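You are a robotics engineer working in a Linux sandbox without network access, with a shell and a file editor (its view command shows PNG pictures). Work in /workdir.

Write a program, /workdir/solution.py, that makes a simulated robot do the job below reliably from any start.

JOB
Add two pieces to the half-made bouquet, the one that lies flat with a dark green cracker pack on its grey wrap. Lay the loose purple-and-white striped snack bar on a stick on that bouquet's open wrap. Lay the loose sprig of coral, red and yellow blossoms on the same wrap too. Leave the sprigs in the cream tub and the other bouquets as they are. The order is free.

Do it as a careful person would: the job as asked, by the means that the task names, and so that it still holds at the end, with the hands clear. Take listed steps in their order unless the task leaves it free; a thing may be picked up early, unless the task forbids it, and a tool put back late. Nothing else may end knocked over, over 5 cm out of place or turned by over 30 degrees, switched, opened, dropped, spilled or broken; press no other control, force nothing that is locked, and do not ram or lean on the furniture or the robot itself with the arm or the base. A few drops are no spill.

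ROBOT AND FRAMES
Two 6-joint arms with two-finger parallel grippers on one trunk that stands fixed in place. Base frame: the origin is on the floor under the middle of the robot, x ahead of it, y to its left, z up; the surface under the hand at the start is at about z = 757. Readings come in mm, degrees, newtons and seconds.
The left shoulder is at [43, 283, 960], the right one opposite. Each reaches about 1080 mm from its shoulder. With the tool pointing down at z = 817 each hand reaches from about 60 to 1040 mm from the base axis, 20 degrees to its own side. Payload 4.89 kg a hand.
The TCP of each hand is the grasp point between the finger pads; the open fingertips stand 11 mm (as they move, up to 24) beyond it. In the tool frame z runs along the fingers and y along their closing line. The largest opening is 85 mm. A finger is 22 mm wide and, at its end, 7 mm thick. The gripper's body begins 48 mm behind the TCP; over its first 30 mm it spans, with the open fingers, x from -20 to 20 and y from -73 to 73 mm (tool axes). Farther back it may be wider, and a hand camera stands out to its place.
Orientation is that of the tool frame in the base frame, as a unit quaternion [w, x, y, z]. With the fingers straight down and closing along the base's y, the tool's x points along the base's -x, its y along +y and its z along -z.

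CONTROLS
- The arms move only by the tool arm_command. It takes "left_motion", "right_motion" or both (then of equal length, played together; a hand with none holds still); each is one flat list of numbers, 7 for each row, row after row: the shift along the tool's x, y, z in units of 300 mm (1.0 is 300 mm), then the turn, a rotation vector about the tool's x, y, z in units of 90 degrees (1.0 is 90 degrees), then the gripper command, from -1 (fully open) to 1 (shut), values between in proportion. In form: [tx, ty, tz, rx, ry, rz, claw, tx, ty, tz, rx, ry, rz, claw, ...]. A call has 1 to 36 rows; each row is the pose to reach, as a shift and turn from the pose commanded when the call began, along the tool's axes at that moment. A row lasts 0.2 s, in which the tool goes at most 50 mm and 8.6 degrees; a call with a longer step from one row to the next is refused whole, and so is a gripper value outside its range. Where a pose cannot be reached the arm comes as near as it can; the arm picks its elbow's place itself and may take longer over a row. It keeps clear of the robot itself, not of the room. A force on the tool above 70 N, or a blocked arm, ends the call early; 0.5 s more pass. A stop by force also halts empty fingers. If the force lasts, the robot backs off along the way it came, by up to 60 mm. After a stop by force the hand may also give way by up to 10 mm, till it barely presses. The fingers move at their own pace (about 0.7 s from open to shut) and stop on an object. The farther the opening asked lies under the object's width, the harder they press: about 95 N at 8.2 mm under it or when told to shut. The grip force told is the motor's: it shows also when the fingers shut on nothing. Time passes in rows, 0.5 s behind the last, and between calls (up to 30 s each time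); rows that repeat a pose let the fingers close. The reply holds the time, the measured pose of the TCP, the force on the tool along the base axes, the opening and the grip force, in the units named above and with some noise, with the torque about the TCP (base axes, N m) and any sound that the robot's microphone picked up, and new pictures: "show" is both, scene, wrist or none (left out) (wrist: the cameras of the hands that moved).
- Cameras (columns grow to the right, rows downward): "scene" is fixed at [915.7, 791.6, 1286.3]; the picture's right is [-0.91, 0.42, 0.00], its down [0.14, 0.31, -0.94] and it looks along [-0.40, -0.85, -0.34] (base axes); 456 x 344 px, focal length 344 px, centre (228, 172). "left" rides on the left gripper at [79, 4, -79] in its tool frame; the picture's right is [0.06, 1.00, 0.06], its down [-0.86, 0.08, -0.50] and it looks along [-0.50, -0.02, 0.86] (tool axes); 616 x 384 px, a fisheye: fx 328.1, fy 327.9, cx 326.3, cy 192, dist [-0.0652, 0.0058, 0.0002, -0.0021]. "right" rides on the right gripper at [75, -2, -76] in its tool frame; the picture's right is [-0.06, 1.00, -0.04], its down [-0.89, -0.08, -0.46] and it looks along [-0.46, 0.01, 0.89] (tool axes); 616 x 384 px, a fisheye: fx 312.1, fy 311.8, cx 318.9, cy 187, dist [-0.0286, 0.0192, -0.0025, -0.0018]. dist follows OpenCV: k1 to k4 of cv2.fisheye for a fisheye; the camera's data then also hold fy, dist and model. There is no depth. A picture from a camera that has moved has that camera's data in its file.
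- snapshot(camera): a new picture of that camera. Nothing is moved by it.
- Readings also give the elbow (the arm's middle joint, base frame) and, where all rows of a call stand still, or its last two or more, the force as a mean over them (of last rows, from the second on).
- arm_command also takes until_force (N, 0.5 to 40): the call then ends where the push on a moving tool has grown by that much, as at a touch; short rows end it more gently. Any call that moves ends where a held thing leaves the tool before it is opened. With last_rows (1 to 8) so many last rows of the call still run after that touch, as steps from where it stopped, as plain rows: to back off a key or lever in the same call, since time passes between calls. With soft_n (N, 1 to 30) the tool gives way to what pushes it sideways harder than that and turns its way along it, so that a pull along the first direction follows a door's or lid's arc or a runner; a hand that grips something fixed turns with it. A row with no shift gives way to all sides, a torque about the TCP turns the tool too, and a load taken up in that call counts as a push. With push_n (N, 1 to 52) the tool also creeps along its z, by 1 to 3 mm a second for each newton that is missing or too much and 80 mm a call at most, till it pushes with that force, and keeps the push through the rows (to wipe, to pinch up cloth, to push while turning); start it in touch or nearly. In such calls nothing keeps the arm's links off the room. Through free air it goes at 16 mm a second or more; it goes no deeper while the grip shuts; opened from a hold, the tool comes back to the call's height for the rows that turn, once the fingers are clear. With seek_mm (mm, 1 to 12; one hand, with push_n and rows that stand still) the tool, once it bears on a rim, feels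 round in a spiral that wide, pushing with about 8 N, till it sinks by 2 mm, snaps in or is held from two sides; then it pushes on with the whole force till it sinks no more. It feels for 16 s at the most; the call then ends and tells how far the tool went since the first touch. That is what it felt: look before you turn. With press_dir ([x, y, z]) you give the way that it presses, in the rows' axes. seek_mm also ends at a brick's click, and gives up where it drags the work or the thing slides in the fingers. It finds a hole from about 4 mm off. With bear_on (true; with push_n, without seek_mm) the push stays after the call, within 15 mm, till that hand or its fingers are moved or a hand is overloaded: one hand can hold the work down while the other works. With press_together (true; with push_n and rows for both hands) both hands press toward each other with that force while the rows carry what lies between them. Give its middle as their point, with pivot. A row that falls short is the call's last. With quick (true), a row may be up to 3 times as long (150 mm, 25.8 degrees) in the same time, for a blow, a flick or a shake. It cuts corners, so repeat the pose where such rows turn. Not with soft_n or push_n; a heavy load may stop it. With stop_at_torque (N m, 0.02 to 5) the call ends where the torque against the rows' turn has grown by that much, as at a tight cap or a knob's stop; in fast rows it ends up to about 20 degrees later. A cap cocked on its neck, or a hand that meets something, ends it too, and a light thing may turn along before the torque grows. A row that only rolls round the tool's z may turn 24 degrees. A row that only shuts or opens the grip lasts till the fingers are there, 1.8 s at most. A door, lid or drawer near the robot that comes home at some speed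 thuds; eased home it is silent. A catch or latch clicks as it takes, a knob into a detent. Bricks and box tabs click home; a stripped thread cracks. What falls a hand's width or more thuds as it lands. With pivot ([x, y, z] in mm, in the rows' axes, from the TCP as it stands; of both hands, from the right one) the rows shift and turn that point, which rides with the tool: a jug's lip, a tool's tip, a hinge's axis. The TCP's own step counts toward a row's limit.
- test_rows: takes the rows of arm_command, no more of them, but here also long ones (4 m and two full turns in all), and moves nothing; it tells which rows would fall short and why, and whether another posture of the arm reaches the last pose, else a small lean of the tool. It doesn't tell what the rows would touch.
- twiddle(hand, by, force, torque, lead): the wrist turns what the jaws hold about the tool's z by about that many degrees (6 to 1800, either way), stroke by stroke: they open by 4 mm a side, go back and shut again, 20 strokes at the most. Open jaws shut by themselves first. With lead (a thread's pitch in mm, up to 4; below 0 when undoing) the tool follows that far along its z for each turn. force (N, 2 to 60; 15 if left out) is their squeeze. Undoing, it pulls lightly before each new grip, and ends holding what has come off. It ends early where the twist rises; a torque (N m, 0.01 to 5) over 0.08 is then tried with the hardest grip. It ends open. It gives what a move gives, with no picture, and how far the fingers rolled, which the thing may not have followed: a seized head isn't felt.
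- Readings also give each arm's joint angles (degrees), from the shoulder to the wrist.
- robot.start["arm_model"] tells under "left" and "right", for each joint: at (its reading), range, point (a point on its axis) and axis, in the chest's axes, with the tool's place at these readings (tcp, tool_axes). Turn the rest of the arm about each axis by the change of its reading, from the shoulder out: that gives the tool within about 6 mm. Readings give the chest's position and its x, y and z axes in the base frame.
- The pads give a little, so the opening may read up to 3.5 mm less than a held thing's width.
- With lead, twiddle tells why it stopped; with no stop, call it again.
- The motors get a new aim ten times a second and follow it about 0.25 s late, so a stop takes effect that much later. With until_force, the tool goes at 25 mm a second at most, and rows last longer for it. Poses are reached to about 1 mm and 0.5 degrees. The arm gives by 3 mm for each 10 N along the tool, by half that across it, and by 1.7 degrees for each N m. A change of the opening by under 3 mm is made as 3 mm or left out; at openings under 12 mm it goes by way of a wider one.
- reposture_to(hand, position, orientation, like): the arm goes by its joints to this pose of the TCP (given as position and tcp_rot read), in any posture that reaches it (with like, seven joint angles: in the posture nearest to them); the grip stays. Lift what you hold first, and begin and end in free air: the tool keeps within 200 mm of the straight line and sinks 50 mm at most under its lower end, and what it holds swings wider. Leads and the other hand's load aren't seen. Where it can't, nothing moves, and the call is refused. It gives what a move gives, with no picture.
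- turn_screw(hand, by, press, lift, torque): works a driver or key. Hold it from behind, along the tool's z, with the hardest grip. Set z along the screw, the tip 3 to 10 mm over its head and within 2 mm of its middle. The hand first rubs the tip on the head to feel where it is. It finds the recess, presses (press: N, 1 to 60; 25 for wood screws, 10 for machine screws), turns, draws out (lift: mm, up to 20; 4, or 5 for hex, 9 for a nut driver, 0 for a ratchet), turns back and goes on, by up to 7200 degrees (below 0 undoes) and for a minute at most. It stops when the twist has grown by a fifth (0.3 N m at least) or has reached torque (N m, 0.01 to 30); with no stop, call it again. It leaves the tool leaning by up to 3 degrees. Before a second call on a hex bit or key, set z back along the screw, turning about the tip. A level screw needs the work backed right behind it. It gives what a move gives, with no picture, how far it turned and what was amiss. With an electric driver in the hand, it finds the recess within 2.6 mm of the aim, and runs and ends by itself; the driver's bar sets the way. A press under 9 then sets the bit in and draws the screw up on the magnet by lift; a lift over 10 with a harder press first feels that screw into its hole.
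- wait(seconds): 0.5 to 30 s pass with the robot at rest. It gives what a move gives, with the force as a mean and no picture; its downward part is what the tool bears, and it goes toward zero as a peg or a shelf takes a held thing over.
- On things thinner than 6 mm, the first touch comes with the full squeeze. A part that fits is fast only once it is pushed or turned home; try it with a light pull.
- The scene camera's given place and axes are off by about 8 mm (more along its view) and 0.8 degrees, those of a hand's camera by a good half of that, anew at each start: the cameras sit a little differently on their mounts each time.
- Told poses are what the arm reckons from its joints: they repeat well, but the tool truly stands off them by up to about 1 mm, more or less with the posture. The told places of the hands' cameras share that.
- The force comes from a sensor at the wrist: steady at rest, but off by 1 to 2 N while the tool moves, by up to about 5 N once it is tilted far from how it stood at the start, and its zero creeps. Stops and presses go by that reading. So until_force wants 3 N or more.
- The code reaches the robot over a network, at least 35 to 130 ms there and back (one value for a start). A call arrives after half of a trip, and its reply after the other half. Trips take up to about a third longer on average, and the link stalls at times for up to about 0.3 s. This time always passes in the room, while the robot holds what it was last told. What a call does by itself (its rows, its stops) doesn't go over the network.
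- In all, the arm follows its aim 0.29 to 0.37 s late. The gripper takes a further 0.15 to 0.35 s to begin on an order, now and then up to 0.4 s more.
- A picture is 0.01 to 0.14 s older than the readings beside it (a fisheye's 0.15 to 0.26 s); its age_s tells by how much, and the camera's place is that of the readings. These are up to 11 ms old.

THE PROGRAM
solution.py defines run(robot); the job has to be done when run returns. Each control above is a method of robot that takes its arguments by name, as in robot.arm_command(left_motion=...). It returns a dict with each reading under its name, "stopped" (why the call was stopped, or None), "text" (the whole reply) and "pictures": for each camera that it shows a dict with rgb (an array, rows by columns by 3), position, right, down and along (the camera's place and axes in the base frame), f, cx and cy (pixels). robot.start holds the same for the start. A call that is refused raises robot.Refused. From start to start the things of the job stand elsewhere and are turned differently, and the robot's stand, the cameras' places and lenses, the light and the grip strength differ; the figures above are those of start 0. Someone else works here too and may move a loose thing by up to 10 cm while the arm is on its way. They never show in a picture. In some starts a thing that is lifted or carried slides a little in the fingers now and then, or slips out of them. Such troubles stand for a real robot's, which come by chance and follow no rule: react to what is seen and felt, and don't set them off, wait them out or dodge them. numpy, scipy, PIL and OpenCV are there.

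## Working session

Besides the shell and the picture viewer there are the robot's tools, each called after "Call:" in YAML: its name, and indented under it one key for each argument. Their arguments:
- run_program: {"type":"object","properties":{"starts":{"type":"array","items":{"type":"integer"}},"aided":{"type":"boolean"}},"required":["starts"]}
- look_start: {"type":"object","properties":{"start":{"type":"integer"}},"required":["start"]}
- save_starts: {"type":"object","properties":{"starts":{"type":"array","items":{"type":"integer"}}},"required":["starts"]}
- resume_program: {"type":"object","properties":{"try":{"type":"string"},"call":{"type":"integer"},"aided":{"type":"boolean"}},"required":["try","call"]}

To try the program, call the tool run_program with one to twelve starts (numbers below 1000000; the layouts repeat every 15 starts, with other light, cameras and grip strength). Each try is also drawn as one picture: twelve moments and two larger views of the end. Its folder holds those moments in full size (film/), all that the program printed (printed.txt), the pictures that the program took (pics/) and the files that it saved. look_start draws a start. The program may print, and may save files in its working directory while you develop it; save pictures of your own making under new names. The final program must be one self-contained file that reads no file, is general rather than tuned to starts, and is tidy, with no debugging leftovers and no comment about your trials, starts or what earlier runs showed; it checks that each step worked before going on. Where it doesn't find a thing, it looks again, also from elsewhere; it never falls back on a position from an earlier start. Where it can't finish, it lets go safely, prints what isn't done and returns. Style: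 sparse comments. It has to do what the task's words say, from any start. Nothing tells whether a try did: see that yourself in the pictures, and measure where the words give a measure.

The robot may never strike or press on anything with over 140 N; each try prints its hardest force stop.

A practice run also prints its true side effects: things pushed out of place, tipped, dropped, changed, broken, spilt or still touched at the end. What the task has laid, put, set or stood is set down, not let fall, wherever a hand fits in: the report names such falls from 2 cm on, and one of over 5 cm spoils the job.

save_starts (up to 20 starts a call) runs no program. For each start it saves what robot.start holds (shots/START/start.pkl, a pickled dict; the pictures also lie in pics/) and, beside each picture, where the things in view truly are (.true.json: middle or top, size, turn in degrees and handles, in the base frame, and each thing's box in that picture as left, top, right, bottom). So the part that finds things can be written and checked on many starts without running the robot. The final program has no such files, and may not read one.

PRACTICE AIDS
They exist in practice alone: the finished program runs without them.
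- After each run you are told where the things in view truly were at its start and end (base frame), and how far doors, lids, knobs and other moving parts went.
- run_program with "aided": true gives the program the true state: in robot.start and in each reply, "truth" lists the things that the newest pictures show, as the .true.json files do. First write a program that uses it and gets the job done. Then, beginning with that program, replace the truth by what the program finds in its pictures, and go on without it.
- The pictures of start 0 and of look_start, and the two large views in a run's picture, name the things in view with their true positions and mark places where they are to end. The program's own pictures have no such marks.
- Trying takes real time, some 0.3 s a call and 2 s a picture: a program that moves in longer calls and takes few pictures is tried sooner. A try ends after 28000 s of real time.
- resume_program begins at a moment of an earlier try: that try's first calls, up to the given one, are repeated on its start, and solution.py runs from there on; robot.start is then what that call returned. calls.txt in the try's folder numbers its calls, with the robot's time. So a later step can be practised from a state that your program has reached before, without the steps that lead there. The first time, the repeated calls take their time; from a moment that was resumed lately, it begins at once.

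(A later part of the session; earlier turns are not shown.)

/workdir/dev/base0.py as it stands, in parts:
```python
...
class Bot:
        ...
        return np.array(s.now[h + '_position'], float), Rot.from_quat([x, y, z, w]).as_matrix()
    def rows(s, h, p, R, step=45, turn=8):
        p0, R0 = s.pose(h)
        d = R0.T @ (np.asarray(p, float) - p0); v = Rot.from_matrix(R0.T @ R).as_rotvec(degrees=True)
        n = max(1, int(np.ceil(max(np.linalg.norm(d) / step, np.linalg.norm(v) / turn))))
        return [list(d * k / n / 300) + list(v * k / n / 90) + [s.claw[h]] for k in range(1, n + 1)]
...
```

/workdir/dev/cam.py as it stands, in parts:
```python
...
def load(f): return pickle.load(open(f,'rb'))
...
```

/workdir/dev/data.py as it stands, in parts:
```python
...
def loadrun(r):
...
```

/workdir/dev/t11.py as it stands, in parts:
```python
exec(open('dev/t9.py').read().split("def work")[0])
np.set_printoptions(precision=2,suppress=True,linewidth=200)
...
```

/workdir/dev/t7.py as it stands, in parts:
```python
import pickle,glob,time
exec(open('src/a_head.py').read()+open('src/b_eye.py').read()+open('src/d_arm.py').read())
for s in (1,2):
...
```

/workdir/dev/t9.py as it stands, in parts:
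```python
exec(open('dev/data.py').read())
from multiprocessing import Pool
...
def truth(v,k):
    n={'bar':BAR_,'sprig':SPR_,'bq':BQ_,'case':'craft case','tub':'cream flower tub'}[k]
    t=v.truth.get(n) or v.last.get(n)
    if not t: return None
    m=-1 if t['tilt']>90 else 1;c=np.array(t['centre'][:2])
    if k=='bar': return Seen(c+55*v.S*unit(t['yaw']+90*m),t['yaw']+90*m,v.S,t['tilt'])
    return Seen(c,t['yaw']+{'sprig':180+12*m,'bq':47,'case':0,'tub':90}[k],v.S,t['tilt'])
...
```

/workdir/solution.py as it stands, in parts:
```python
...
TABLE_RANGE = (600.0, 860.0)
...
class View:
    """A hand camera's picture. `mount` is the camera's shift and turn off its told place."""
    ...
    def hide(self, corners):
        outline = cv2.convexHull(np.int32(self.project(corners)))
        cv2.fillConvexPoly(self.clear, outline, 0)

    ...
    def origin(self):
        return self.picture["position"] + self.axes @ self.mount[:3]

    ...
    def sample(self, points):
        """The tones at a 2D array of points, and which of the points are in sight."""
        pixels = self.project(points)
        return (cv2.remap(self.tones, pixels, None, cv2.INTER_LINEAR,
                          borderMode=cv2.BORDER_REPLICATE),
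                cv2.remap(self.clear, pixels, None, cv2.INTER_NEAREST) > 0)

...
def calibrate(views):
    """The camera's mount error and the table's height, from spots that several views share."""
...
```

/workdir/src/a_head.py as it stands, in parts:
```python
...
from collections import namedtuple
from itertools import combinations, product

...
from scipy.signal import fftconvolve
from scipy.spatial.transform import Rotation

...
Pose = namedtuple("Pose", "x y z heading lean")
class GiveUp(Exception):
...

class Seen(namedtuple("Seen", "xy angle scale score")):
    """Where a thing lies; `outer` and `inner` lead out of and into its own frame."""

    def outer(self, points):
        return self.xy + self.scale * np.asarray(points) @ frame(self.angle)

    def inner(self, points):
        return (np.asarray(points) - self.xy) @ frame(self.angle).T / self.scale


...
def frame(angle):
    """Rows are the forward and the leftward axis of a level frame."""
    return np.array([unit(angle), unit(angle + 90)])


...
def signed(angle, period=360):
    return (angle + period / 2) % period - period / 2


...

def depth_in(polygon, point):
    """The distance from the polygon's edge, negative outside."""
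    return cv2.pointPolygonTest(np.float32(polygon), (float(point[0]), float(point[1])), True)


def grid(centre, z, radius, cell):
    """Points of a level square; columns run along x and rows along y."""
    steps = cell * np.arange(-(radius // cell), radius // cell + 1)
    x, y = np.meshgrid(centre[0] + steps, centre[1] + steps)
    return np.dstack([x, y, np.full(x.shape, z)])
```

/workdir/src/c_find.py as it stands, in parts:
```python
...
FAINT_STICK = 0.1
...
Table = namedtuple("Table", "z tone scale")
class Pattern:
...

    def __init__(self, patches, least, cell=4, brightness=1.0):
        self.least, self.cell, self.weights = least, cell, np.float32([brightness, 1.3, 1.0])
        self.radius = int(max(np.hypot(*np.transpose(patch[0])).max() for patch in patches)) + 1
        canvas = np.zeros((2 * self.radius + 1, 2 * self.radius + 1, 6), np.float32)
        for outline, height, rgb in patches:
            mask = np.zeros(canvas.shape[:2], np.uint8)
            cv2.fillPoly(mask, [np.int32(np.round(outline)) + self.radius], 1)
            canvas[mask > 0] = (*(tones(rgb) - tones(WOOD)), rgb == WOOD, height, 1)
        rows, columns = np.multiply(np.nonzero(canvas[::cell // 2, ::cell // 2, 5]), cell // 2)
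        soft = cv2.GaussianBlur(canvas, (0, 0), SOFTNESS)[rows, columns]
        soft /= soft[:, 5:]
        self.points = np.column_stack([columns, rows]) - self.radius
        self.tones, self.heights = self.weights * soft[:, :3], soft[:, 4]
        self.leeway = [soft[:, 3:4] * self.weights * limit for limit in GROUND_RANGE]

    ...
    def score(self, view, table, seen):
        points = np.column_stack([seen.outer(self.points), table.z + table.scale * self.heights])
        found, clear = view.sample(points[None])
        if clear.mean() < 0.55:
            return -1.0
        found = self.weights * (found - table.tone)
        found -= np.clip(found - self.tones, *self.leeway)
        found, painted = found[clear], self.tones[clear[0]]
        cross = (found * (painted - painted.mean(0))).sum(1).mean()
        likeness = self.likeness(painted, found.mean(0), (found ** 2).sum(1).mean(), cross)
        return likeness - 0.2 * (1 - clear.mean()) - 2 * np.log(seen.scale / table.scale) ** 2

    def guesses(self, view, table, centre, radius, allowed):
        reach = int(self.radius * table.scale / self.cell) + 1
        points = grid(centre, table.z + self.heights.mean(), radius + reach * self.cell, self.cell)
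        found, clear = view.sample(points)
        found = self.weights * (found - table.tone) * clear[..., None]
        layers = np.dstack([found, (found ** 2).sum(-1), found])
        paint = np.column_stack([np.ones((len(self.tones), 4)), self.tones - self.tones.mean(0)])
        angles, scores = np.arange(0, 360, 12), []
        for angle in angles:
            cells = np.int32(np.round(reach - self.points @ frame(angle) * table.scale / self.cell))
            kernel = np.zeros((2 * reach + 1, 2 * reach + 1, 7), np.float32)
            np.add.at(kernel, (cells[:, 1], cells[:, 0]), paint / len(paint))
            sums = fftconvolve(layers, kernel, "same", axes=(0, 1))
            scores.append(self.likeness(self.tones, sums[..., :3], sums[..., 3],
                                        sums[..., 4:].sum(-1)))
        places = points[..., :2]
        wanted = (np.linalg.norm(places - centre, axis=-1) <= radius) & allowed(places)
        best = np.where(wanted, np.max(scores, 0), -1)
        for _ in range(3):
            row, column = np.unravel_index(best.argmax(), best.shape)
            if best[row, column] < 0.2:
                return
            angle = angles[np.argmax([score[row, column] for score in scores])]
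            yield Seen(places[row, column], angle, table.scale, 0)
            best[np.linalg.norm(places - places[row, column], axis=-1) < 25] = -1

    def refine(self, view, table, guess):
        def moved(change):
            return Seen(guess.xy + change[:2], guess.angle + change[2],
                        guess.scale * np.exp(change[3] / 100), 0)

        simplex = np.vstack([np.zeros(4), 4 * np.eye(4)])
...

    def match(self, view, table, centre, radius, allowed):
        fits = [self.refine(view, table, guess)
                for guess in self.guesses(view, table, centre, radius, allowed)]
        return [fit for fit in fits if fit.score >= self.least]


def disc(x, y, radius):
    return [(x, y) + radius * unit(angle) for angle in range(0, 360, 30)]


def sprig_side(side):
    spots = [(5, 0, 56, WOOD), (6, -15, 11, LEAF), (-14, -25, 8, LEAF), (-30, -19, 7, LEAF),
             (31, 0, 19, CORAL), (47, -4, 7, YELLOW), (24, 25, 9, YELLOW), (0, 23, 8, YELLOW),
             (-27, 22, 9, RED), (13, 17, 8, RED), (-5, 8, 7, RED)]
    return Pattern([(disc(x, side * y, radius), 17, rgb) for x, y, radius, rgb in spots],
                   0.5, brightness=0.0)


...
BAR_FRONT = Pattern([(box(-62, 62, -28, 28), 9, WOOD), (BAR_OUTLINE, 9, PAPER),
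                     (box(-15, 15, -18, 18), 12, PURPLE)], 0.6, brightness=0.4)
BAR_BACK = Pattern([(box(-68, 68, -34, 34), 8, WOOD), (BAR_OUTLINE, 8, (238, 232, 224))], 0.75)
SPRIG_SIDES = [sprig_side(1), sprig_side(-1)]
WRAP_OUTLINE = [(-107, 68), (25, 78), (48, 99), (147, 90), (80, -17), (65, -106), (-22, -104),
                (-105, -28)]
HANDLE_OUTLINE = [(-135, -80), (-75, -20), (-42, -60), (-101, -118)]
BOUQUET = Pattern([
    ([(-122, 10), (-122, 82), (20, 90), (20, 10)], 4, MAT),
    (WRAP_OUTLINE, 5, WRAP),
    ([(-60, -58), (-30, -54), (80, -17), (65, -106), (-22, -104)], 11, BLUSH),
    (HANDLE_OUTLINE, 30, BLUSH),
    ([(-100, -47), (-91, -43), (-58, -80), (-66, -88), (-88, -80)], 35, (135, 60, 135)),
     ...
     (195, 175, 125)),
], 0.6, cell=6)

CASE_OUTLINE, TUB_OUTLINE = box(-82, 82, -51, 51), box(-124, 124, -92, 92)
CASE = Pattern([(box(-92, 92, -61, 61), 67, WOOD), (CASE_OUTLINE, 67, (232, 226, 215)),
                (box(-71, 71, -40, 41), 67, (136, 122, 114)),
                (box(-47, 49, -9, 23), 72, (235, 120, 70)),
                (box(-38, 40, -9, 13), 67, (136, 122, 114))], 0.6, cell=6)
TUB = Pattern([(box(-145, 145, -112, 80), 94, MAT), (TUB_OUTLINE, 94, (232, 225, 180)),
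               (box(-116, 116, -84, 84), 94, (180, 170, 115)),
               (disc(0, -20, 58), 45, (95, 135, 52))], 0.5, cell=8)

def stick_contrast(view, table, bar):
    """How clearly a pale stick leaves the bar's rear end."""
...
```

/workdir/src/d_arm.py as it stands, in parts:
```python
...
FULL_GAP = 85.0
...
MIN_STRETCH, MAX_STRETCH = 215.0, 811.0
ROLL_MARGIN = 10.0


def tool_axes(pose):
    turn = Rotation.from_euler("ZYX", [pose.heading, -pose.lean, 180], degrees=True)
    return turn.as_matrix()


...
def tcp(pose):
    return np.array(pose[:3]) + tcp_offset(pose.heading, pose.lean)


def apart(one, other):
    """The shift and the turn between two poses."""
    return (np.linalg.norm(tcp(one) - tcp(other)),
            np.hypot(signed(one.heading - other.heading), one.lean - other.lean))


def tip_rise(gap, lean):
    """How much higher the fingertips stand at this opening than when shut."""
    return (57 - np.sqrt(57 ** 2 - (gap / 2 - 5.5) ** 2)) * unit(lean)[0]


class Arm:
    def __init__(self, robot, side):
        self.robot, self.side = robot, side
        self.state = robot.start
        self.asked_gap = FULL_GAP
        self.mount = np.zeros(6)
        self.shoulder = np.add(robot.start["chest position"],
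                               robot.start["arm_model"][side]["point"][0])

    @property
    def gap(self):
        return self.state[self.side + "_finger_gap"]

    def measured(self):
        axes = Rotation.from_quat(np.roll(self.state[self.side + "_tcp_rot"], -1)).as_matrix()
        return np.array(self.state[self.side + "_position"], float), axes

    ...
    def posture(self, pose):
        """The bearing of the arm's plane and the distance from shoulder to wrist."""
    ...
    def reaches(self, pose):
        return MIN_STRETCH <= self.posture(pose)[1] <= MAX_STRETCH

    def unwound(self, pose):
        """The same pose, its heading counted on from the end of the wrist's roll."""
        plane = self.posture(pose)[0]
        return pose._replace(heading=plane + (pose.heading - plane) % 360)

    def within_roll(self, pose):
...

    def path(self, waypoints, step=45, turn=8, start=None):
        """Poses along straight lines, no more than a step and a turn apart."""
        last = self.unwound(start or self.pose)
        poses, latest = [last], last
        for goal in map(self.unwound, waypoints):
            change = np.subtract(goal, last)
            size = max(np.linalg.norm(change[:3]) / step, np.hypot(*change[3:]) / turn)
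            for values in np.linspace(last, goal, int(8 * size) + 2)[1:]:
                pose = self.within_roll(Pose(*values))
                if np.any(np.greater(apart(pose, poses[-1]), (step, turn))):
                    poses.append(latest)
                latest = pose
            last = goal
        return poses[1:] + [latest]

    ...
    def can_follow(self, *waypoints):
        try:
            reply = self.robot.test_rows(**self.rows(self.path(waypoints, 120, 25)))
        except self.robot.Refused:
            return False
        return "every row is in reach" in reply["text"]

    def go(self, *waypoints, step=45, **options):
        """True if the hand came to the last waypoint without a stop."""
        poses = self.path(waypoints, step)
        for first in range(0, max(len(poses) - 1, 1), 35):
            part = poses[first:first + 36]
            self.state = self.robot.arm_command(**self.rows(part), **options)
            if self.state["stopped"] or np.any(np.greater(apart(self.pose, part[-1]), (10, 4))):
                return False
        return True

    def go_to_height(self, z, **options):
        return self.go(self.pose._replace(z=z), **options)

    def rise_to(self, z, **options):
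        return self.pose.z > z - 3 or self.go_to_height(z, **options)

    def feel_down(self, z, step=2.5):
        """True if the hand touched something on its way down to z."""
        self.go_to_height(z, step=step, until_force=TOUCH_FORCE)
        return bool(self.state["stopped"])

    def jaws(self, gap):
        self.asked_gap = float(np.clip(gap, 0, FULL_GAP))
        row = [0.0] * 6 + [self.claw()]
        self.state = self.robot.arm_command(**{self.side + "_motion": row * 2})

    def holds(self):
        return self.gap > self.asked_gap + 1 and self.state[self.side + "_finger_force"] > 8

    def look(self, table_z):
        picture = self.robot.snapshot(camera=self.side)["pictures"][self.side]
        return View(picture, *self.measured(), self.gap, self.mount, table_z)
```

```bash
cd /workdir && python3 - <<'E'
p='src/c_find.py';s=open(p).read()
s=s.replace("def __init__(self, patches, least, cell=4, brightness=1.0):\n        self.least, self.cell, self.weights = least, cell, np.float32([brightness, 1.3, 1.0])",
"def __init__(self, patches, cell=4, brightness=1.0, in_sight=0.55):\n        self.cell, self.in_sight = cell, in_sight\n        self.weights = np.float32([brightness, 1.3, 1.0])")
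s=s.replace("clear.mean() < 0.55","clear.mean() < self.in_sight")
a=s.index("    def match(");b=s.index("def disc")
s=s[:a]+'''    def match(self, view, table, centre, radius, allowed=lambda places: True):
        return [self.refine(view, table, guess)
                for guess in self.guesses(view, table, centre, radius, allowed)]


def best_of(fits, least):
    return max((fit for fit in fits if fit.score >= least), key=lambda fit: fit.score, default=None)


'''+s[b:]
s=s.replace("0.5, brightness=0.0)","brightness=0.0)").replace("0.6, brightness=0.4","brightness=0.4").replace(", 0.75)",")").replace("], 0.6, cell=6)\n\nCASE_OUT","], cell=6, in_sight=0.3)\n\nCASE_OUT").replace("0.6, cell=6","cell=6").replace("0.5, cell=8","cell=8, in_sight=0.75")
s=s.replace("Seen(places[row, column], angle, table.scale, 0)","Seen(places[row, column], angle, table.scale, 0, self)")
s=s.replace('''            return Seen(guess.xy + change[:2], guess.angle + change[2],
                        guess.scale * np.exp(change[3] / 100), 0)
''','''            return guess._replace(xy=guess.xy + change[:2], angle=guess.angle + change[2],
                                  scale=guess.scale * np.exp(change[3] / 100))
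''')
s+='''class Bar:
    """Its frame lies in the middle of the packet and points away from the stick."""
    name = "snack bar"
    outline = [(54, 20), (0, 20), (-54, 20), (-110, 3), (-164, 0), (-110, -3), (-54, -20),
               (0, -20), (54, -20)]
    core = [(0, 0), (-54, 0)]
    height, width, grip_at, open_gap = 22, 39.5, 0, 60
    seen, misses = None, 0

    @staticmethod
    def fits(view, table, *region):
        for pattern, handicap in ((BAR_FRONT, 0.0), (BAR_BACK, 0.25)):
            for fit in pattern.match(view, table, *region):
                ways = [fit, fit._replace(angle=fit.angle + 180)]
                sticks = [stick_contrast(view, table, way) for way in ways]
                bonus = min(max(sticks) - FAINT_STICK, 0.2)
                yield ways[np.argmax(sticks)]._replace(score=fit.score + bonus - handicap - 0.1)

    @staticmethod
    def spots(head_first):
        """Where the grip point may come to lie in the bouquet's frame, best first."""
        ahead, left = (30, 22) if head_first else (-42, 16)
        return [(ahead - short, left) for short in range(0, 25, 4)]


class Sprig:
    """Its frame points from the stem to the coral blossom."""
    name = "blossom sprig"
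    outline = [(54, 0), (30, 33), (-15, 38), (-60, 20), (-60, -20), (-15, -38), (30, -33)]
    core = [(0, 0), (20, 0)]
    height, width, grip_at, open_gap = 34, 24, 8, 85
    seen, misses = None, 0

    @staticmethod
    def fits(view, table, *region):
        return [fit for side in SPRIG_SIDES for fit in side.match(view, table, *region)]

    @staticmethod
    def spots(head_first):
        return [((10 if head_first else 0) - short, -38) for short in range(0, 61, 4)]


'''
open(p,'w').write(s)
p='src/a_head.py';s=open(p).read()
s=s.replace('"xy angle scale score"','"xy angle scale score pattern"')
a=s.index("def depth_in");b=s.index("def grid")
s=s[:a]+'''def depth_in(outline, points):
    """How far the points lie inside the outline's convex hull, negative outside."""
    edges = ConvexHull(outline).equations
    return -(np.asarray(points) @ edges[:, :2].T + edges[:, 2]).max(-1)


'''+s[b:]
s=s.replace("from scipy.spatial.transform","from scipy.spatial import ConvexHull\nfrom scipy.spatial.transform")
open(p,'w').write(s)
p='src/d_arm.py';s=open(p).read()
s=s.replace(", turn=8, start=None)",", turn=8)").replace("start or self.pose","self.pose")
s=s.replace('''class Arm:
''','''def hand_points(pose, gap):
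    """Outer corners of the fingers and of the gripper's body."""
    half = np.array([(-11, gap / 2 + 8, 24), (-20, gap / 2 + 26, -25), (20, gap / 2 + 26, -25),
                     (-20, gap / 4 + 52, -50), (-42, 42, -85), (-45, 42, -140), (-45, 42, -200)])
    return tcp(pose) + np.vstack([half, half * (1, -1, 1)]) @ tool_axes(pose).T


class Arm:
''')
s=s.replace('''    def unwound(self, pose):
        """The same pose, its heading counted on from the end of the wrist's roll."""
        plane = self.posture(pose)[0]
        return pose._replace(heading=plane + (pose.heading - plane) % 360)
''','''    def roll(self, pose):
        return (pose.heading - self.posture(pose)[0]) % 360

    def unwound(self, pose):
        """The same pose, its heading counted on from the end of the wrist's roll."""
        return pose._replace(heading=self.posture(pose)[0] + self.roll(pose))
''')
s=s.replace('''    def go(self, *waypoints''','''    def route(self, *waypoints):
        """The waypoints, if need be after a turn where the arm has room; None if out of reach."""
        spot = waypoints[0]._replace(x=TURNING_SPOT[0], y=TURNING_SPOT[1])
        plane = self.posture(spot._replace(lean=0))[0]
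        detour = [spot._replace(heading=plane + np.clip(self.roll(pose), 30, 330))
                  for pose in (self.pose, waypoints[0])]
        for route in ([*waypoints], [*detour, *waypoints]):
            if self.can_follow(*route):
                return route
        return None

    def go(self, *waypoints''')
s=s.replace("ROLL_MARGIN = 10.0\n","ROLL_MARGIN = 10.0\nTURNING_SPOT = (450.0, 20.0)\n")
s=s.replace('''    def look(self, table_z):
''','''    def look(self, table_z):
        self.state = self.robot.wait(seconds=0.5)
''')
open(p,'w').write(s)
p='dev/data.py';s=open(p).read()
s=s.replace("v.S,1)","v.S,1,None)");open(p,'w').write(s)
p='dev/t9.py';s=open(p).read()
s=s.replace("v.S,t['tilt'])","v.S,t['tilt'],None)");open(p,'w').write(s)
E
cat > src/e_job.py <<'E'
# --------------------------------------------------------------- the job

LEFT_PARK = Pose(400, 620, 1280, 180, 0)
SURVEY = [Pose(450, -200, 1075, 180, 25), Pose(450, 220, 1075, 160, 25),
          Pose(600, 0, 1050, 100, 0), Pose(560, -100, 1000, 60, 45), Pose(800, -60, 1020, 40, 30)]

# Heights of the fingertips above the table.
CARRY_HEIGHT, HOVER_HEIGHT, LOOK_HEIGHT = 40, 115, 160

# The lane between the tub and the clutter, in the bouquet's frame, with extra heading.
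LANE = [((-420, 90), 30), ((-300, 10), 8), ((-80, 10), 0)]

SURE, PLAUSIBLE = 0.64, 0.42

Grasp = namedtuple("Grasp", "pose head_first")


class Job:
    def __init__(self, robot):
        self.arm, self.idle_arm = Arm(robot, "right"), Arm(robot, "left")
        self.bar, self.sprig = self.pieces = Bar(), Sprig()
        self.table = self.bouquet = None
        self.tall_things, self.carry_height = [], CARRY_HEIGHT
        self.taken_from = None

    def look_from(self, pose):
        route = self.arm.route(pose)
        if route:
            self.arm.go(*route)
        return self.arm.look(self.table.z if self.table else np.mean(TABLE_RANGE))

    def survey(self):
        self.idle_arm.go(LEFT_PARK)
        views = [self.look_from(pose) for pose in SURVEY]
        self.arm.mount[:], z = calibrate(views)
        wood, clear = views[0].sample(grid((400, 0), z, 130, 4))
        self.table = Table(z, np.median(wood[clear], 0), 0.95)

        self.find_bouquet(views[-1])
        self.table = self.table._replace(scale=self.bouquet.scale)
        for pattern, outline, height in ((CASE, CASE_OUTLINE, 80), (TUB, TUB_OUTLINE, 96)):
            seen = best_of([fit for view in views
                            for fit in pattern.match(view, self.table, view.origin[:2], 380)], 0.45)
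            if seen:
                self.tall_things.append((seen.outer(outline), height * self.table.scale))
            else:
                self.carry_height = HOVER_HEIGHT
        for piece in self.pieces:
            self.find(piece, views, 380, SURE)

    def find_bouquet(self, view):
        elsewhere = (self.look_from(SURVEY[-1]._replace(x=820, y=y, heading=50))
                     for y in (-200, 40))
        for view in chain([view], elsewhere):
            self.bouquet = best_of(BOUQUET.match(view, self.table, view.origin[:2], 380), 0.52)
            if self.bouquet:
                return
        raise GiveUp("the half-made bouquet was not found")

    def follow_bouquet(self, view):
        """True if the bouquet is seen about where it was; the pieces on it are left out."""
        for piece in self.pieces:
            if piece.seen:
                view.hide(np.insert(piece.seen.outer(piece.outline), 2, self.table.z + 22, axis=1))
        fits = [BOUQUET.refine(view, self.table, self.bouquet),
                *BOUQUET.match(view, self.table, self.bouquet.xy, 120)]
        fits = [fit for fit in fits if abs(signed(fit.angle - self.bouquet.angle)) < 50
                and (fit.score > 0.52 or np.linalg.norm(fit.xy - self.bouquet.xy) < 20)]
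        seen = best_of(fits, 0.3)
        if seen:
            self.bouquet = seen._replace(scale=self.table.scale)
        return bool(seen)

    def may_be_loose(self, places):
        """Places in the tub, on the case and among the other bouquets are ruled out."""
        local = self.bouquet.inner(places)
        free = (local[..., 0] < -80) | (depth_in(WRAP_OUTLINE, local) > -40)
        for outline, _ in self.tall_things:
            free &= depth_in(outline, places) < -5
        return free & (depth_in(HANDLE_OUTLINE, local) < 0)

    def find(self, piece, views, radius, least, centre=None, raised=0):
        ground = self.table._replace(z=self.table.z + raised)
        fits = [fit for view in views for fit in piece.fits(
            view, ground, view.origin[:2] if centre is None else centre, radius, self.may_be_loose)]
        seen = best_of(fits, least)
        piece.seen = seen and seen._replace(scale=self.table.scale)
        return piece.seen

    def search(self, piece):
        self.arm.asked_gap = FULL_GAP
        self.arm.rise_to(self.table.z + LOOK_HEIGHT)
        if self.find(piece, [self.arm.look(self.table.z)], 220, SURE):
            return True
        return any(self.find(piece, [self.look_from(pose)], 380, SURE) for pose in SURVEY[::-1])

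    def on_wrap(self, piece):
        if not piece.seen:
            return False
        return depth_in(WRAP_OUTLINE, self.bouquet.inner(piece.seen.outer(piece.core))).min() > 20

    def over_bouquet(self, local, height, lean, turn=0):
        pose = Pose(*self.bouquet.outer(local), self.table.z + height, self.bouquet.angle, lean)
        heading = max(signed(pose.heading) + 12, self.arm.posture(pose)[0] + 13)
        return pose._replace(heading=heading + turn)

    def laying_pose(self, piece, grasp):
        """The rank and the pose of the best spot that is in reach with this grasp."""
        for rank, spot in enumerate(piece.spots(grasp.head_first)):
            pose = self.over_bouquet(spot, 0, grasp.pose.lean)
            if self.arm.reaches(pose) and self.arm.reaches(pose._replace(z=pose.z + 60)):
                return rank, pose
        return None, None

    def lift_needed(self, points, things, margin):
        """How far the points have to rise to clear the things by the margin."""
        lifts = [(self.table.z + height + margin - points[:, 2])
                 [depth_in(outline, points[:, :2]) > -margin] for outline, height in things]
        return np.concatenate([[0], *lifts]).max()

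    def choose_grasp(self, piece):
        """The best grasp that is in reach, and the route to hover over it."""
        arm, options = self.arm, []
        xy = piece.seen.outer((piece.grip_at + (0, 0, 14, -14)[piece.misses % 4], 0))
        for head_first, skew, lean in product((True, False), (0, -12, 12), (30, 36, 42, 48)):
            heading = piece.seen.angle + skew + (0 if head_first else 180)
            grasp = Grasp(Pose(*xy, self.table.z, heading, lean), head_first)
            roll, rank = arm.roll(grasp.pose), self.laying_pose(piece, grasp)[0]
            if rank is None or abs(signed(roll)) < ROLL_MARGIN or not arm.reaches(grasp.pose):
                continue
            blocked = self.lift_needed(hand_points(grasp.pose, piece.open_gap), self.tall_things, 4)
            cost = ((roll / 20) ** 2 + 0.3 * abs(roll - arm.roll(arm.pose)) + 220 * (not head_first)
                    + 20 * abs(skew) + 5 * lean + 12 * rank + 30 * blocked)
            options.append((cost, grasp))
        for _, grasp in sorted(options):
            route = arm.route(grasp.pose._replace(z=self.table.z + HOVER_HEIGHT), grasp.pose)
            if route:
                return grasp, route[:-1]
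        return None, None

    def aim(self, piece):
        """Hovers over the piece until a close look agrees with the grasp."""
        self.arm.asked_gap = FULL_GAP
        self.arm.rise_to(self.table.z + HOVER_HEIGHT)
        for looks in range(5):
            grasp, route = self.choose_grasp(piece)
            if not grasp:
                return None
            shift, turn = apart(self.arm.pose, route[-1])
            if looks and shift < 15 and turn < 14:
                return grasp
            if not self.arm.go(*route):
                return None
            view = [self.arm.look(self.table.z)]
            if not (self.find(piece, view, 150, SURE, grasp.pose[:2])
                    or self.find(piece, view, 30, PLAUSIBLE, grasp.pose[:2])):
                return None
        return None

    def touch_down(self, pose):
        """Lowers the hand on the spot until it touches; returns the height of what it met."""
        arm = self.arm
        if not arm.go(pose._replace(z=arm.pose.z)):
            return None
        near = self.table.z + 30
        if (arm.pose.z > near + 10 and arm.feel_down(near, 5)) or arm.feel_down(self.table.z - 22):
            return arm.pose.z + tip_rise(arm.gap, pose.lean)
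        return None

    def level_bar(self, grasp):
        """The bar rocks on its stick; two fingertips on its rear seam set it level to be gripped."""
        x, y = self.bar.seen.outer((-44, 0))
        pose = grasp.pose._replace(x=x, y=y)
        if self.arm.reaches(pose):
            self.arm.jaws(19 * self.table.scale)
            self.touch_down(pose)
            self.arm.go_to_height(self.arm.pose.z + 22, step=5)

    def grip(self, piece, grasp):
        arm, pose, aimed = self.arm, grasp.pose, piece.seen
        if aimed.pattern is BAR_FRONT:
            self.level_bar(grasp)
        arm.jaws(piece.open_gap)
        floor = self.touch_down(pose)
        if floor is None:
            return False
        width = piece.width * self.table.scale
        among_clutter = np.linalg.norm(self.bouquet.inner(aimed.xy)) < 260
        arm.go_to_height(floor - tip_rise(width, pose.lean) + (3.5 if among_clutter else 1.0))

        if not self.find(piece, [arm.look(self.table.z)], 25, PLAUSIBLE, aimed.xy):
            return False
        ahead, left = abs(aimed.inner(piece.seen.xy))
        if ahead > 14 or left > 9:
            return False
        self.taken_from = pose._replace(z=floor)
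        arm.jaws(width - 11)
        askew = piece is self.bar and abs(arm.gap - width) > 5
        if arm.holds() and not askew and arm.go_to_height(floor + 25, step=15) and arm.holds():
            piece.seen = None
            return True
        piece.misses += 1
        return False

    def carry(self, piece, grasp, *waypoints):
        """Moves the held piece as low as the things on its way allow."""
        things = [*self.tall_things, (self.bouquet.outer(WRAP_OUTLINE), 34),
                  (self.bouquet.outer(HANDLE_OUTLINE), 39)]
        things += [(other.seen.outer(other.outline), other.height + 16 * self.on_wrap(other))
                   for other in self.pieces if other.seen]
        low = self.table.z + self.carry_height
        route = self.arm.route(*[pose._replace(z=low) for pose in waypoints])
        if not route:
            return False
        poses = [pose._replace(z=low) for pose in [self.arm.pose, *self.arm.path(route, 15, 5)]]
        lifts = [self.lift_needed(np.vstack([hand_points(pose, self.arm.gap),
                                             self.held_points(piece, grasp, pose)]), things, 14)
                 for pose in poses]
        poses = [pose._replace(z=low + lift) for pose, lift in zip(poses, maximum_filter1d(lifts, 5))]
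        return self.arm.rise_to(poses[0].z - 20) and self.arm.go(*poses) and self.arm.holds()

    def held_points(self, piece, grasp, pose):
        local = np.subtract(piece.outline, (piece.grip_at, 0)) * (1 if grasp.head_first else -1)
        return np.insert(pose[:2] + self.table.scale * local @ frame(pose.heading), 2, pose.z, axis=1)

    def bring(self, piece, grasp):
        """Carries the piece over its spot on the wrap."""
        arm = self.arm
        passed = min(self.bouquet.inner(grasp.pose[:2])[0] - 60, LANE[-1][0][0])
        if abs(self.bouquet.inner(grasp.pose[:2])[1]) > 120:
            passed = -np.inf
        lane = [self.over_bouquet(local, 0, grasp.pose.lean, turn)
                for local, turn in LANE if local[0] >= passed]
        if not self.carry(piece, grasp, *lane):
            return False
        for height in (0, HOVER_HEIGHT):
            if not arm.rise_to(self.table.z + height):
                return False
            view = arm.look(self.table.z)
            view.hide(self.held_points(piece, grasp, arm.pose) + (0, 0, piece.height))
            if self.follow_bouquet(view):
                break
        spot = self.laying_pose(piece, grasp)[1]
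        return arm.holds() and spot and self.carry(piece, grasp, spot)

    def set_down(self, gap):
        arm = self.arm
        if arm.pose.z < self.table.z + 50 or not arm.feel_down(self.table.z + 40, 5):
            arm.feel_down(self.table.z - 8)
        arm.jaws(gap)
        arm.go_to_height(arm.pose.z + 60, step=15)

    def put_back(self):
        """Frees the hand, leaving what it holds where that was taken."""
        arm = self.arm
        if arm.holds() and apart(arm.pose, self.taken_from)[0] > 12:
            hover = self.taken_from._replace(z=self.table.z + HOVER_HEIGHT)
            if np.linalg.norm(np.subtract(arm.pose[:2], hover[:2])) > 12 and arm.rise_to(hover.z):
                arm.go(*(arm.route(hover) or [arm.pose]))
            if arm.holds():
                self.set_down(70)
        if arm.asked_gap < 60:
            arm.jaws(60)

    def inspect(self, laid, where):
        """Looks where the pieces on the bouquet have come to rest."""
        self.arm.asked_gap = FULL_GAP
        self.arm.rise_to(self.table.z + HOVER_HEIGHT)
        view = self.look_from(self.over_bouquet((-90, 0), LOOK_HEIGHT, 40))
        for piece in self.pieces:
            if piece is laid or self.on_wrap(piece):
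                centre = where if piece is laid else piece.seen.xy
                self.find(piece, [view], 45, PLAUSIBLE, centre, raised=12)
        self.follow_bouquet(view)

    def attempt(self, piece):
        if not piece.seen and (not self.search(piece) or self.on_wrap(piece)):
            return
        grasp = self.aim(piece)
        if not grasp:
            return
        if self.grip(piece, grasp) and self.bring(piece, grasp):
            where = self.arm.pose[:2]
            self.set_down(piece.open_gap - 8)
            self.inspect(piece, where)
        else:
            self.put_back()

    def withdraw(self):
        self.put_back()
        if self.table:
            self.arm.rise_to(self.table.z + LOOK_HEIGHT)
            self.arm.go(*(self.arm.route(SURVEY[-1]) or [self.arm.pose]))


def run(robot):
    job = Job(robot)
    try:
        job.survey()
        for _, piece in product(range(3), job.pieces):
            for _ in range(4):
                if not job.on_wrap(piece):
                    job.attempt(piece)
    except (GiveUp, robot.Refused) as reason:
        print("Stopped:", reason)
    job.withdraw()
    for piece in job.pieces:
        if not job.on_wrap(piece):
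            print(f"Not done: the {piece.name} was not seen on the bouquet's wrap.")
E
sed -i 's/^from itertools import combinations, product/from itertools import chain, combinations, product/' src/a_head.py
cat > dev/hook.py <<'E'


import pickle as _pk, sys as _sys
_n = [0]; _T = {}
def _fmt(r):
    if isinstance(r, Seen): return '(%d %d a%d s%.2f)' % (*r.xy, signed(r.angle), r.score) + ('B' if r.pattern is BAR_BACK else '')
    if isinstance(r, Grasp): return '(h%d l%d %s)' % (r.pose.heading % 360, r.pose.lean, 'nat' if r.head_first else 'rev')
    return '%.1f' % r if isinstance(r, float) else str(r)[:1]
_look = Arm.look
def _saving(self, z):
    v = _look(self, z); _n[0] += 1
    for st in (self.robot.start, self.state)[_n[0] > 1:]:
        for x in st.get('truth') or []: _T[x['name']] = x
    f = _sys._getframe(1); tag = f.f_code.co_name
    if tag == 'look_from': tag = f.f_back.f_code.co_name.strip('<>')
    _pk.dump(dict(pic=v.picture, position=self.measured()[0], axes=v.axes, gap=self.gap, truth=dict(_T), z0=z), open(f'v{_n[0]:02d}_{tag}.pkl', 'wb'))
    return v
Arm.look = _saving
def _wrap(name, extra):
    f = getattr(Job, name)
    def g(self, *a, **k):
        r = f(self, *a, **k); print(extra(self, r, *a), end='\n' if name in ('attempt', 'survey') else ' '); return r
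    setattr(Job, name, g)
_why = lambda j, r: '' if r else '[t%d %s %s]' % (j.arm.state['clock'], np.int32(j.arm.pose), (j.arm.state['stopped'] or '')[30:60])
_wrap('survey', lambda j, r: 'z%.1f S%.2f bq%s tall%d' % (j.table.z, j.table.scale, _fmt(j.bouquet), len(j.tall_things)))
_wrap('find', lambda j, r, p, *a: p.name[-3:] + _fmt(r))
_wrap('follow_bouquet', lambda j, r, *a: 'bq' + (_fmt(j.bouquet) if r else 'NONE'))
_wrap('aim', lambda j, r, *a: 'aim' + _fmt(r) + _why(j, r))
_wrap('touch_down', lambda j, r, *a: 'touch' + _fmt(r and float(r - j.table.z)))
_wrap('grip', lambda j, r, *a: 'grip%s %.0fmm %.0fN' % (_why(j, r), j.arm.gap, j.arm.state['right_finger_force']))
_wrap('bring', lambda j, r, *a: 'bring%s z%d' % (_why(j, r), j.arm.pose.z - j.table.z))
_wrap('attempt', lambda j, r, p: '=> ' + (str(np.int32(j.bouquet.inner(p.seen.xy))) if p.seen else '-'))
E
cat src/*.py dev/hook.py > solution.py; cat > dev/t12.py <<'E'
exec(open('dev/data.py').read()); exec(open('dev/hook.py').read().replace("Arm.look = _saving",""))
import types
# offline smoke test with a perfect arm and recorded pictures
r='runs/018_start2';V=loadrun(r);st=pickle.load(open('shots/2/start.pkl','rb'))
class Rb:
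    start=st;Refused=KeyError
    def __init__(s): s.s=dict(st,stopped=None)
    def arm_command(s,until_force=None,**k):
        (n,m),=k.items();h=n[:-7];m=np.reshape(m,(-1,7));R=Rotation.from_quat(np.roll(s.s[h+'_tcp_rot'],-1))
        d=np.diff(np.vstack([np.zeros(7),m]),axis=0);rr=Rotation.from_rotvec(np.vstack([np.zeros(3),m[:,3:6]*90]),degrees=True)
        assert np.linalg.norm(d[:,:3],axis=1).max()*300<50 and np.degrees((rr[:-1].inv()*rr[1:]).magnitude()).max()<8.6 and len(m)<=36
        s.s=dict(s.s,stopped=None);P=s.s[h+'_position']+R.apply(m[:,:3]*300);s.s[h+'_position']=P[-1];s.s[h+'_tcp_rot']=np.roll((R*rr[-1]).as_quat(),1)
        g=(1-m[-1,6])*42.5;s.s[h+'_finger_gap']=g+11*(g<35 and abs(g-19)>1);s.s[h+'_finger_force']=50*(g<35)
        if g<35 and len(m)>8 and not until_force: print('\n  z',np.int32(P[:,2]-V[0].z0-25))
        if until_force and P[-1,2]<V[0].z0+25: s.s['stopped']='touch'
        return s.s
    def wait(s,seconds): return s.s
    def test_rows(s,**k): return {'text':'every row is in reach'}
it=iter(V[:5]+[V[5]]*50)
Arm.look=lambda s,z:(lambda d:View(d['pic'],d['position'],d['axes'],d['gap'],s.mount,z))(next(it).d)
j=Job(Rb());t=time.time();j.survey();print(time.time()-t)
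Job.find=lambda s,p,*a,**k:p.seen
for p in j.pieces: t=time.time();j.attempt(p);print(time.time()-t)
j.withdraw()
E
python3 dev/t12.py
```

```text
bar(484 165 a-72 s1.06) rig(340 -108 a118 s0.93) z770.4 S1.01 bq(1025 -16 a17 s0.82) tall2
10.729227304458618
aim(h107 l30 rev) touch-21.9 touch-17.2 grip 40mm 50N 
  z [ 41  41  41  41  41  63 106 112 112 112  80  49  49  49  50  54]
bq(1024 -15 a17 s0.80) bring z53 bq(1024 -15 a17 s0.86) => -
0.8967697620391846
aim(h118 l36 nat) touch-11.0 grip 24mm 50N 
  z [40 40 40 40 40 40 40 40 40 40 40 40 44 50 53 53]
bq(1024 -15 a17 s0.83) bring z53 bq(1024 -15 a17 s0.86) => -
0.8637807369232178
```

```bash
cd /workdir && ls && wc -l src/*.py dev/hook.py && cat src/a_head.py src/b_eye.py
```

```text
dev
m_right.png
m_scene.png
pics
runs
shots
solution.py
src
start0
summ.py
t.png
   68 src/a_head.py
  101 src/b_eye.py
  194 src/c_find.py
  174 src/d_arm.py
  309 src/e_job.py
   32 dev/hook.py
  878 total
"""Lay the loose snack bar and the loose blossom sprig on the half-made bouquet.

Lengths are in mm and angles in degrees, in the base frame unless noted.
"""
from collections import namedtuple
from itertools import chain, combinations, product

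import cv2
import numpy as np
from scipy.ndimage import maximum_filter1d
from scipy.optimize import least_squares, minimize
from scipy.signal import fftconvolve
from scipy.spatial import ConvexHull
from scipy.spatial.transform import Rotation

# x, y: the grip point; z: the lowest corner of the shut fingers.
# The fingers lean towards the heading, with the camera on their upper side.
Pose = namedtuple("Pose", "x y z heading lean")


class GiveUp(Exception):
    pass


class Seen(namedtuple("Seen", "xy angle scale score pattern")):
    """Where a thing lies; `outer` and `inner` lead out of and into its own frame."""

    def outer(self, points):
        return self.xy + self.scale * np.asarray(points) @ frame(self.angle)

    def inner(self, points):
        return (np.asarray(points) - self.xy) @ frame(self.angle).T / self.scale


def unit(angle):
    return np.array([np.cos(np.radians(angle)), np.sin(np.radians(angle))])


def frame(angle):
    """Rows are the forward and the leftward axis of a level frame."""
    return np.array([unit(angle), unit(angle + 90)])


def bearing(vector):
    return float(np.degrees(np.arctan2(vector[1], vector[0])))


def signed(angle, period=360):
    return (angle + period / 2) % period - period / 2


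def box(back, front, right, left):
    return [(back, right), (front, right), (front, left), (back, left)]


def depth_in(outline, points):
    """How far the points lie inside the outline's convex hull, negative outside."""
    edges = ConvexHull(outline).equations
    return -(np.asarray(points) @ edges[:, :2].T + edges[:, 2]).max(-1)


def grid(centre, z, radius, cell):
    """Points of a level square; columns run along x and rows along y."""
    steps = cell * np.arange(-(radius // cell), radius // cell + 1)
    x, y = np.meshgrid(centre[0] + steps, centre[1] + steps)
    return np.dstack([x, y, np.full(x.shape, z)])


# ---------------------------------------------------------------- camera

TABLE_RANGE = (600.0, 860.0)
SOFTNESS = 2.2


def tones(rgb):
    """Log brightness, red over green and green over blue."""
    red, green, blue = np.moveaxis(np.log(np.float32(rgb) + 12), -1, 0)
    return np.stack([(red + green + blue) / 3, red - green, green - blue], -1)


class View:
    """A hand camera's picture. `mount` is the camera's shift and turn off its told place."""

    def __init__(self, picture, position, axes, gap, mount, table_z):
        self.picture, self.axes, self.mount = picture, axes, mount
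        blur = SOFTNESS * picture["f"] / (self.origin[2] - table_z)
        self.tones = cv2.GaussianBlur(tones(picture["rgb"]), (0, 0), blur)
        self.clear = np.ones(self.tones.shape[:2], np.uint8)
        for side in (-1, 1):
            finger = product((-13, 13), (gap / 2 - 3, gap / 2 + 12), (-25, 25 - tip_rise(gap, 0)))
            links = product((-20, 20), (gap / 2 - 12, gap / 2 + 36), (-45, -24))
            for corners in (finger, links):
                self.hide(position + np.array(list(corners)) * (1, side, 1) @ axes.T)

    def hide(self, corners):
        outline = cv2.convexHull(np.int32(self.project(corners)))
        cv2.fillConvexPoly(self.clear, outline, 0)

    @property
    def origin(self):
        return self.picture["position"] + self.axes @ self.mount[:3]

    def project(self, points):
        lens = self.picture
        told = np.array([lens["right"], lens["down"], lens["along"]]).T
        turn = Rotation.from_rotvec(self.mount[3:], degrees=True).as_matrix()
        local = (points - self.origin) @ (self.axes @ turn @ self.axes.T @ told)
        aside = np.hypot(local[..., 0], local[..., 1]) + 1e-9
        angle = np.minimum(np.arctan2(aside, local[..., 2]), 1.4)
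        bent = angle * np.polyval([*lens["dist"][::-1], 1], angle ** 2)
        flat = local[..., :2] * (bent / aside)[..., None]
        return np.float32(flat * (lens["f"], lens["fy"]) + (lens["cx"], lens["cy"]))

    def sample(self, points):
        """The tones at a 2D array of points, and which of the points are in sight."""
        pixels = self.project(points)
        return (cv2.remap(self.tones, pixels, None, cv2.INTER_LINEAR,
                          borderMode=cv2.BORDER_REPLICATE),
                cv2.remap(self.clear, pixels, None, cv2.INTER_NEAREST) > 0)

    def features(self):
        """Rays, in tool axes, to striking spots of the picture, and their descriptors."""
        points = grid(self.origin, self.origin[2] - 300, 440, 1)
        grey = cv2.cvtColor(self.picture["rgb"], cv2.COLOR_RGB2GRAY)
        grey = cv2.normalize(cv2.GaussianBlur(grey, (0, 0), 0.8), None, 0, 255, cv2.NORM_MINMAX)
        grey = cv2.remap(grey, self.project(points), None, cv2.INTER_LINEAR)
        mask = cv2.erode(np.uint8(self.sample(points)[1]), np.ones((13, 13), np.uint8))
        spots, looks = cv2.SIFT_create(contrastThreshold=0.02).detectAndCompute(grey, mask)
        rays = np.array([points[0, 0] + (*spot.pt, 0) - self.origin for spot in spots])
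        return rays / np.linalg.norm(rays, axis=1, keepdims=True) @ self.axes, looks


def calibrate(views):
    """The camera's mount error and the table's height, from spots that several views share."""
    pairs = []
    for one, other in combinations([(view, *view.features()) for view in views], 2):
        (view_a, rays_a, looks_a), (view_b, rays_b, looks_b) = one, other
        for best, second in cv2.BFMatcher().knnMatch(looks_a, looks_b, k=2):
            if best.distance < 0.7 * second.distance:
                pairs.append(((rays_a[best.queryIdx], rays_b[best.trainIdx]),
                              (view_a.axes, view_b.axes), (view_a.origin, view_b.origin)))
    if len(pairs) < 30:
        raise GiveUp("the pictures show too little of the table")
    rays, axes, origins = map(np.array, zip(*pairs))

    def meet(mount):
        turn = Rotation.from_rotvec(mount[3:], degrees=True).as_matrix()
        ray_a, ray_b = np.einsum("nkij,nkj->kni", axes, rays @ turn.T)
        from_a, from_b = np.swapaxes(origins + axes @ mount[:3], 0, 1)
        across = np.cross(ray_a, ray_b)
        across /= np.linalg.norm(across, axis=1, keepdims=True)
        far_a, far_b, miss = np.linalg.solve(np.stack([ray_a, -ray_b, across], -1),
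                                             (from_b - from_a)[..., None])[..., 0].T
        return from_a[:, 2] + far_a * ray_a[:, 2], 600 * miss / np.hypot(far_a, far_b)

    def misfit(mount):
        return np.concatenate([meet(mount)[1], mount[:3] / 5, mount[3:] / 0.5])

    mount = np.zeros(6)
    for slack in (6, 1):
        mount = least_squares(misfit, mount, loss="cauchy", f_scale=slack).x
    heights, misses = meet(mount)
    heights = heights[(abs(misses) < 2) & (heights > TABLE_RANGE[0]) & (heights < TABLE_RANGE[1])]
    if len(heights) < 10:
        raise GiveUp("the table's height was not found")
    level = abs(heights[:, None] - heights) < 3
    return mount, float(np.median(heights[level[level.sum(1).argmax()]]))
```

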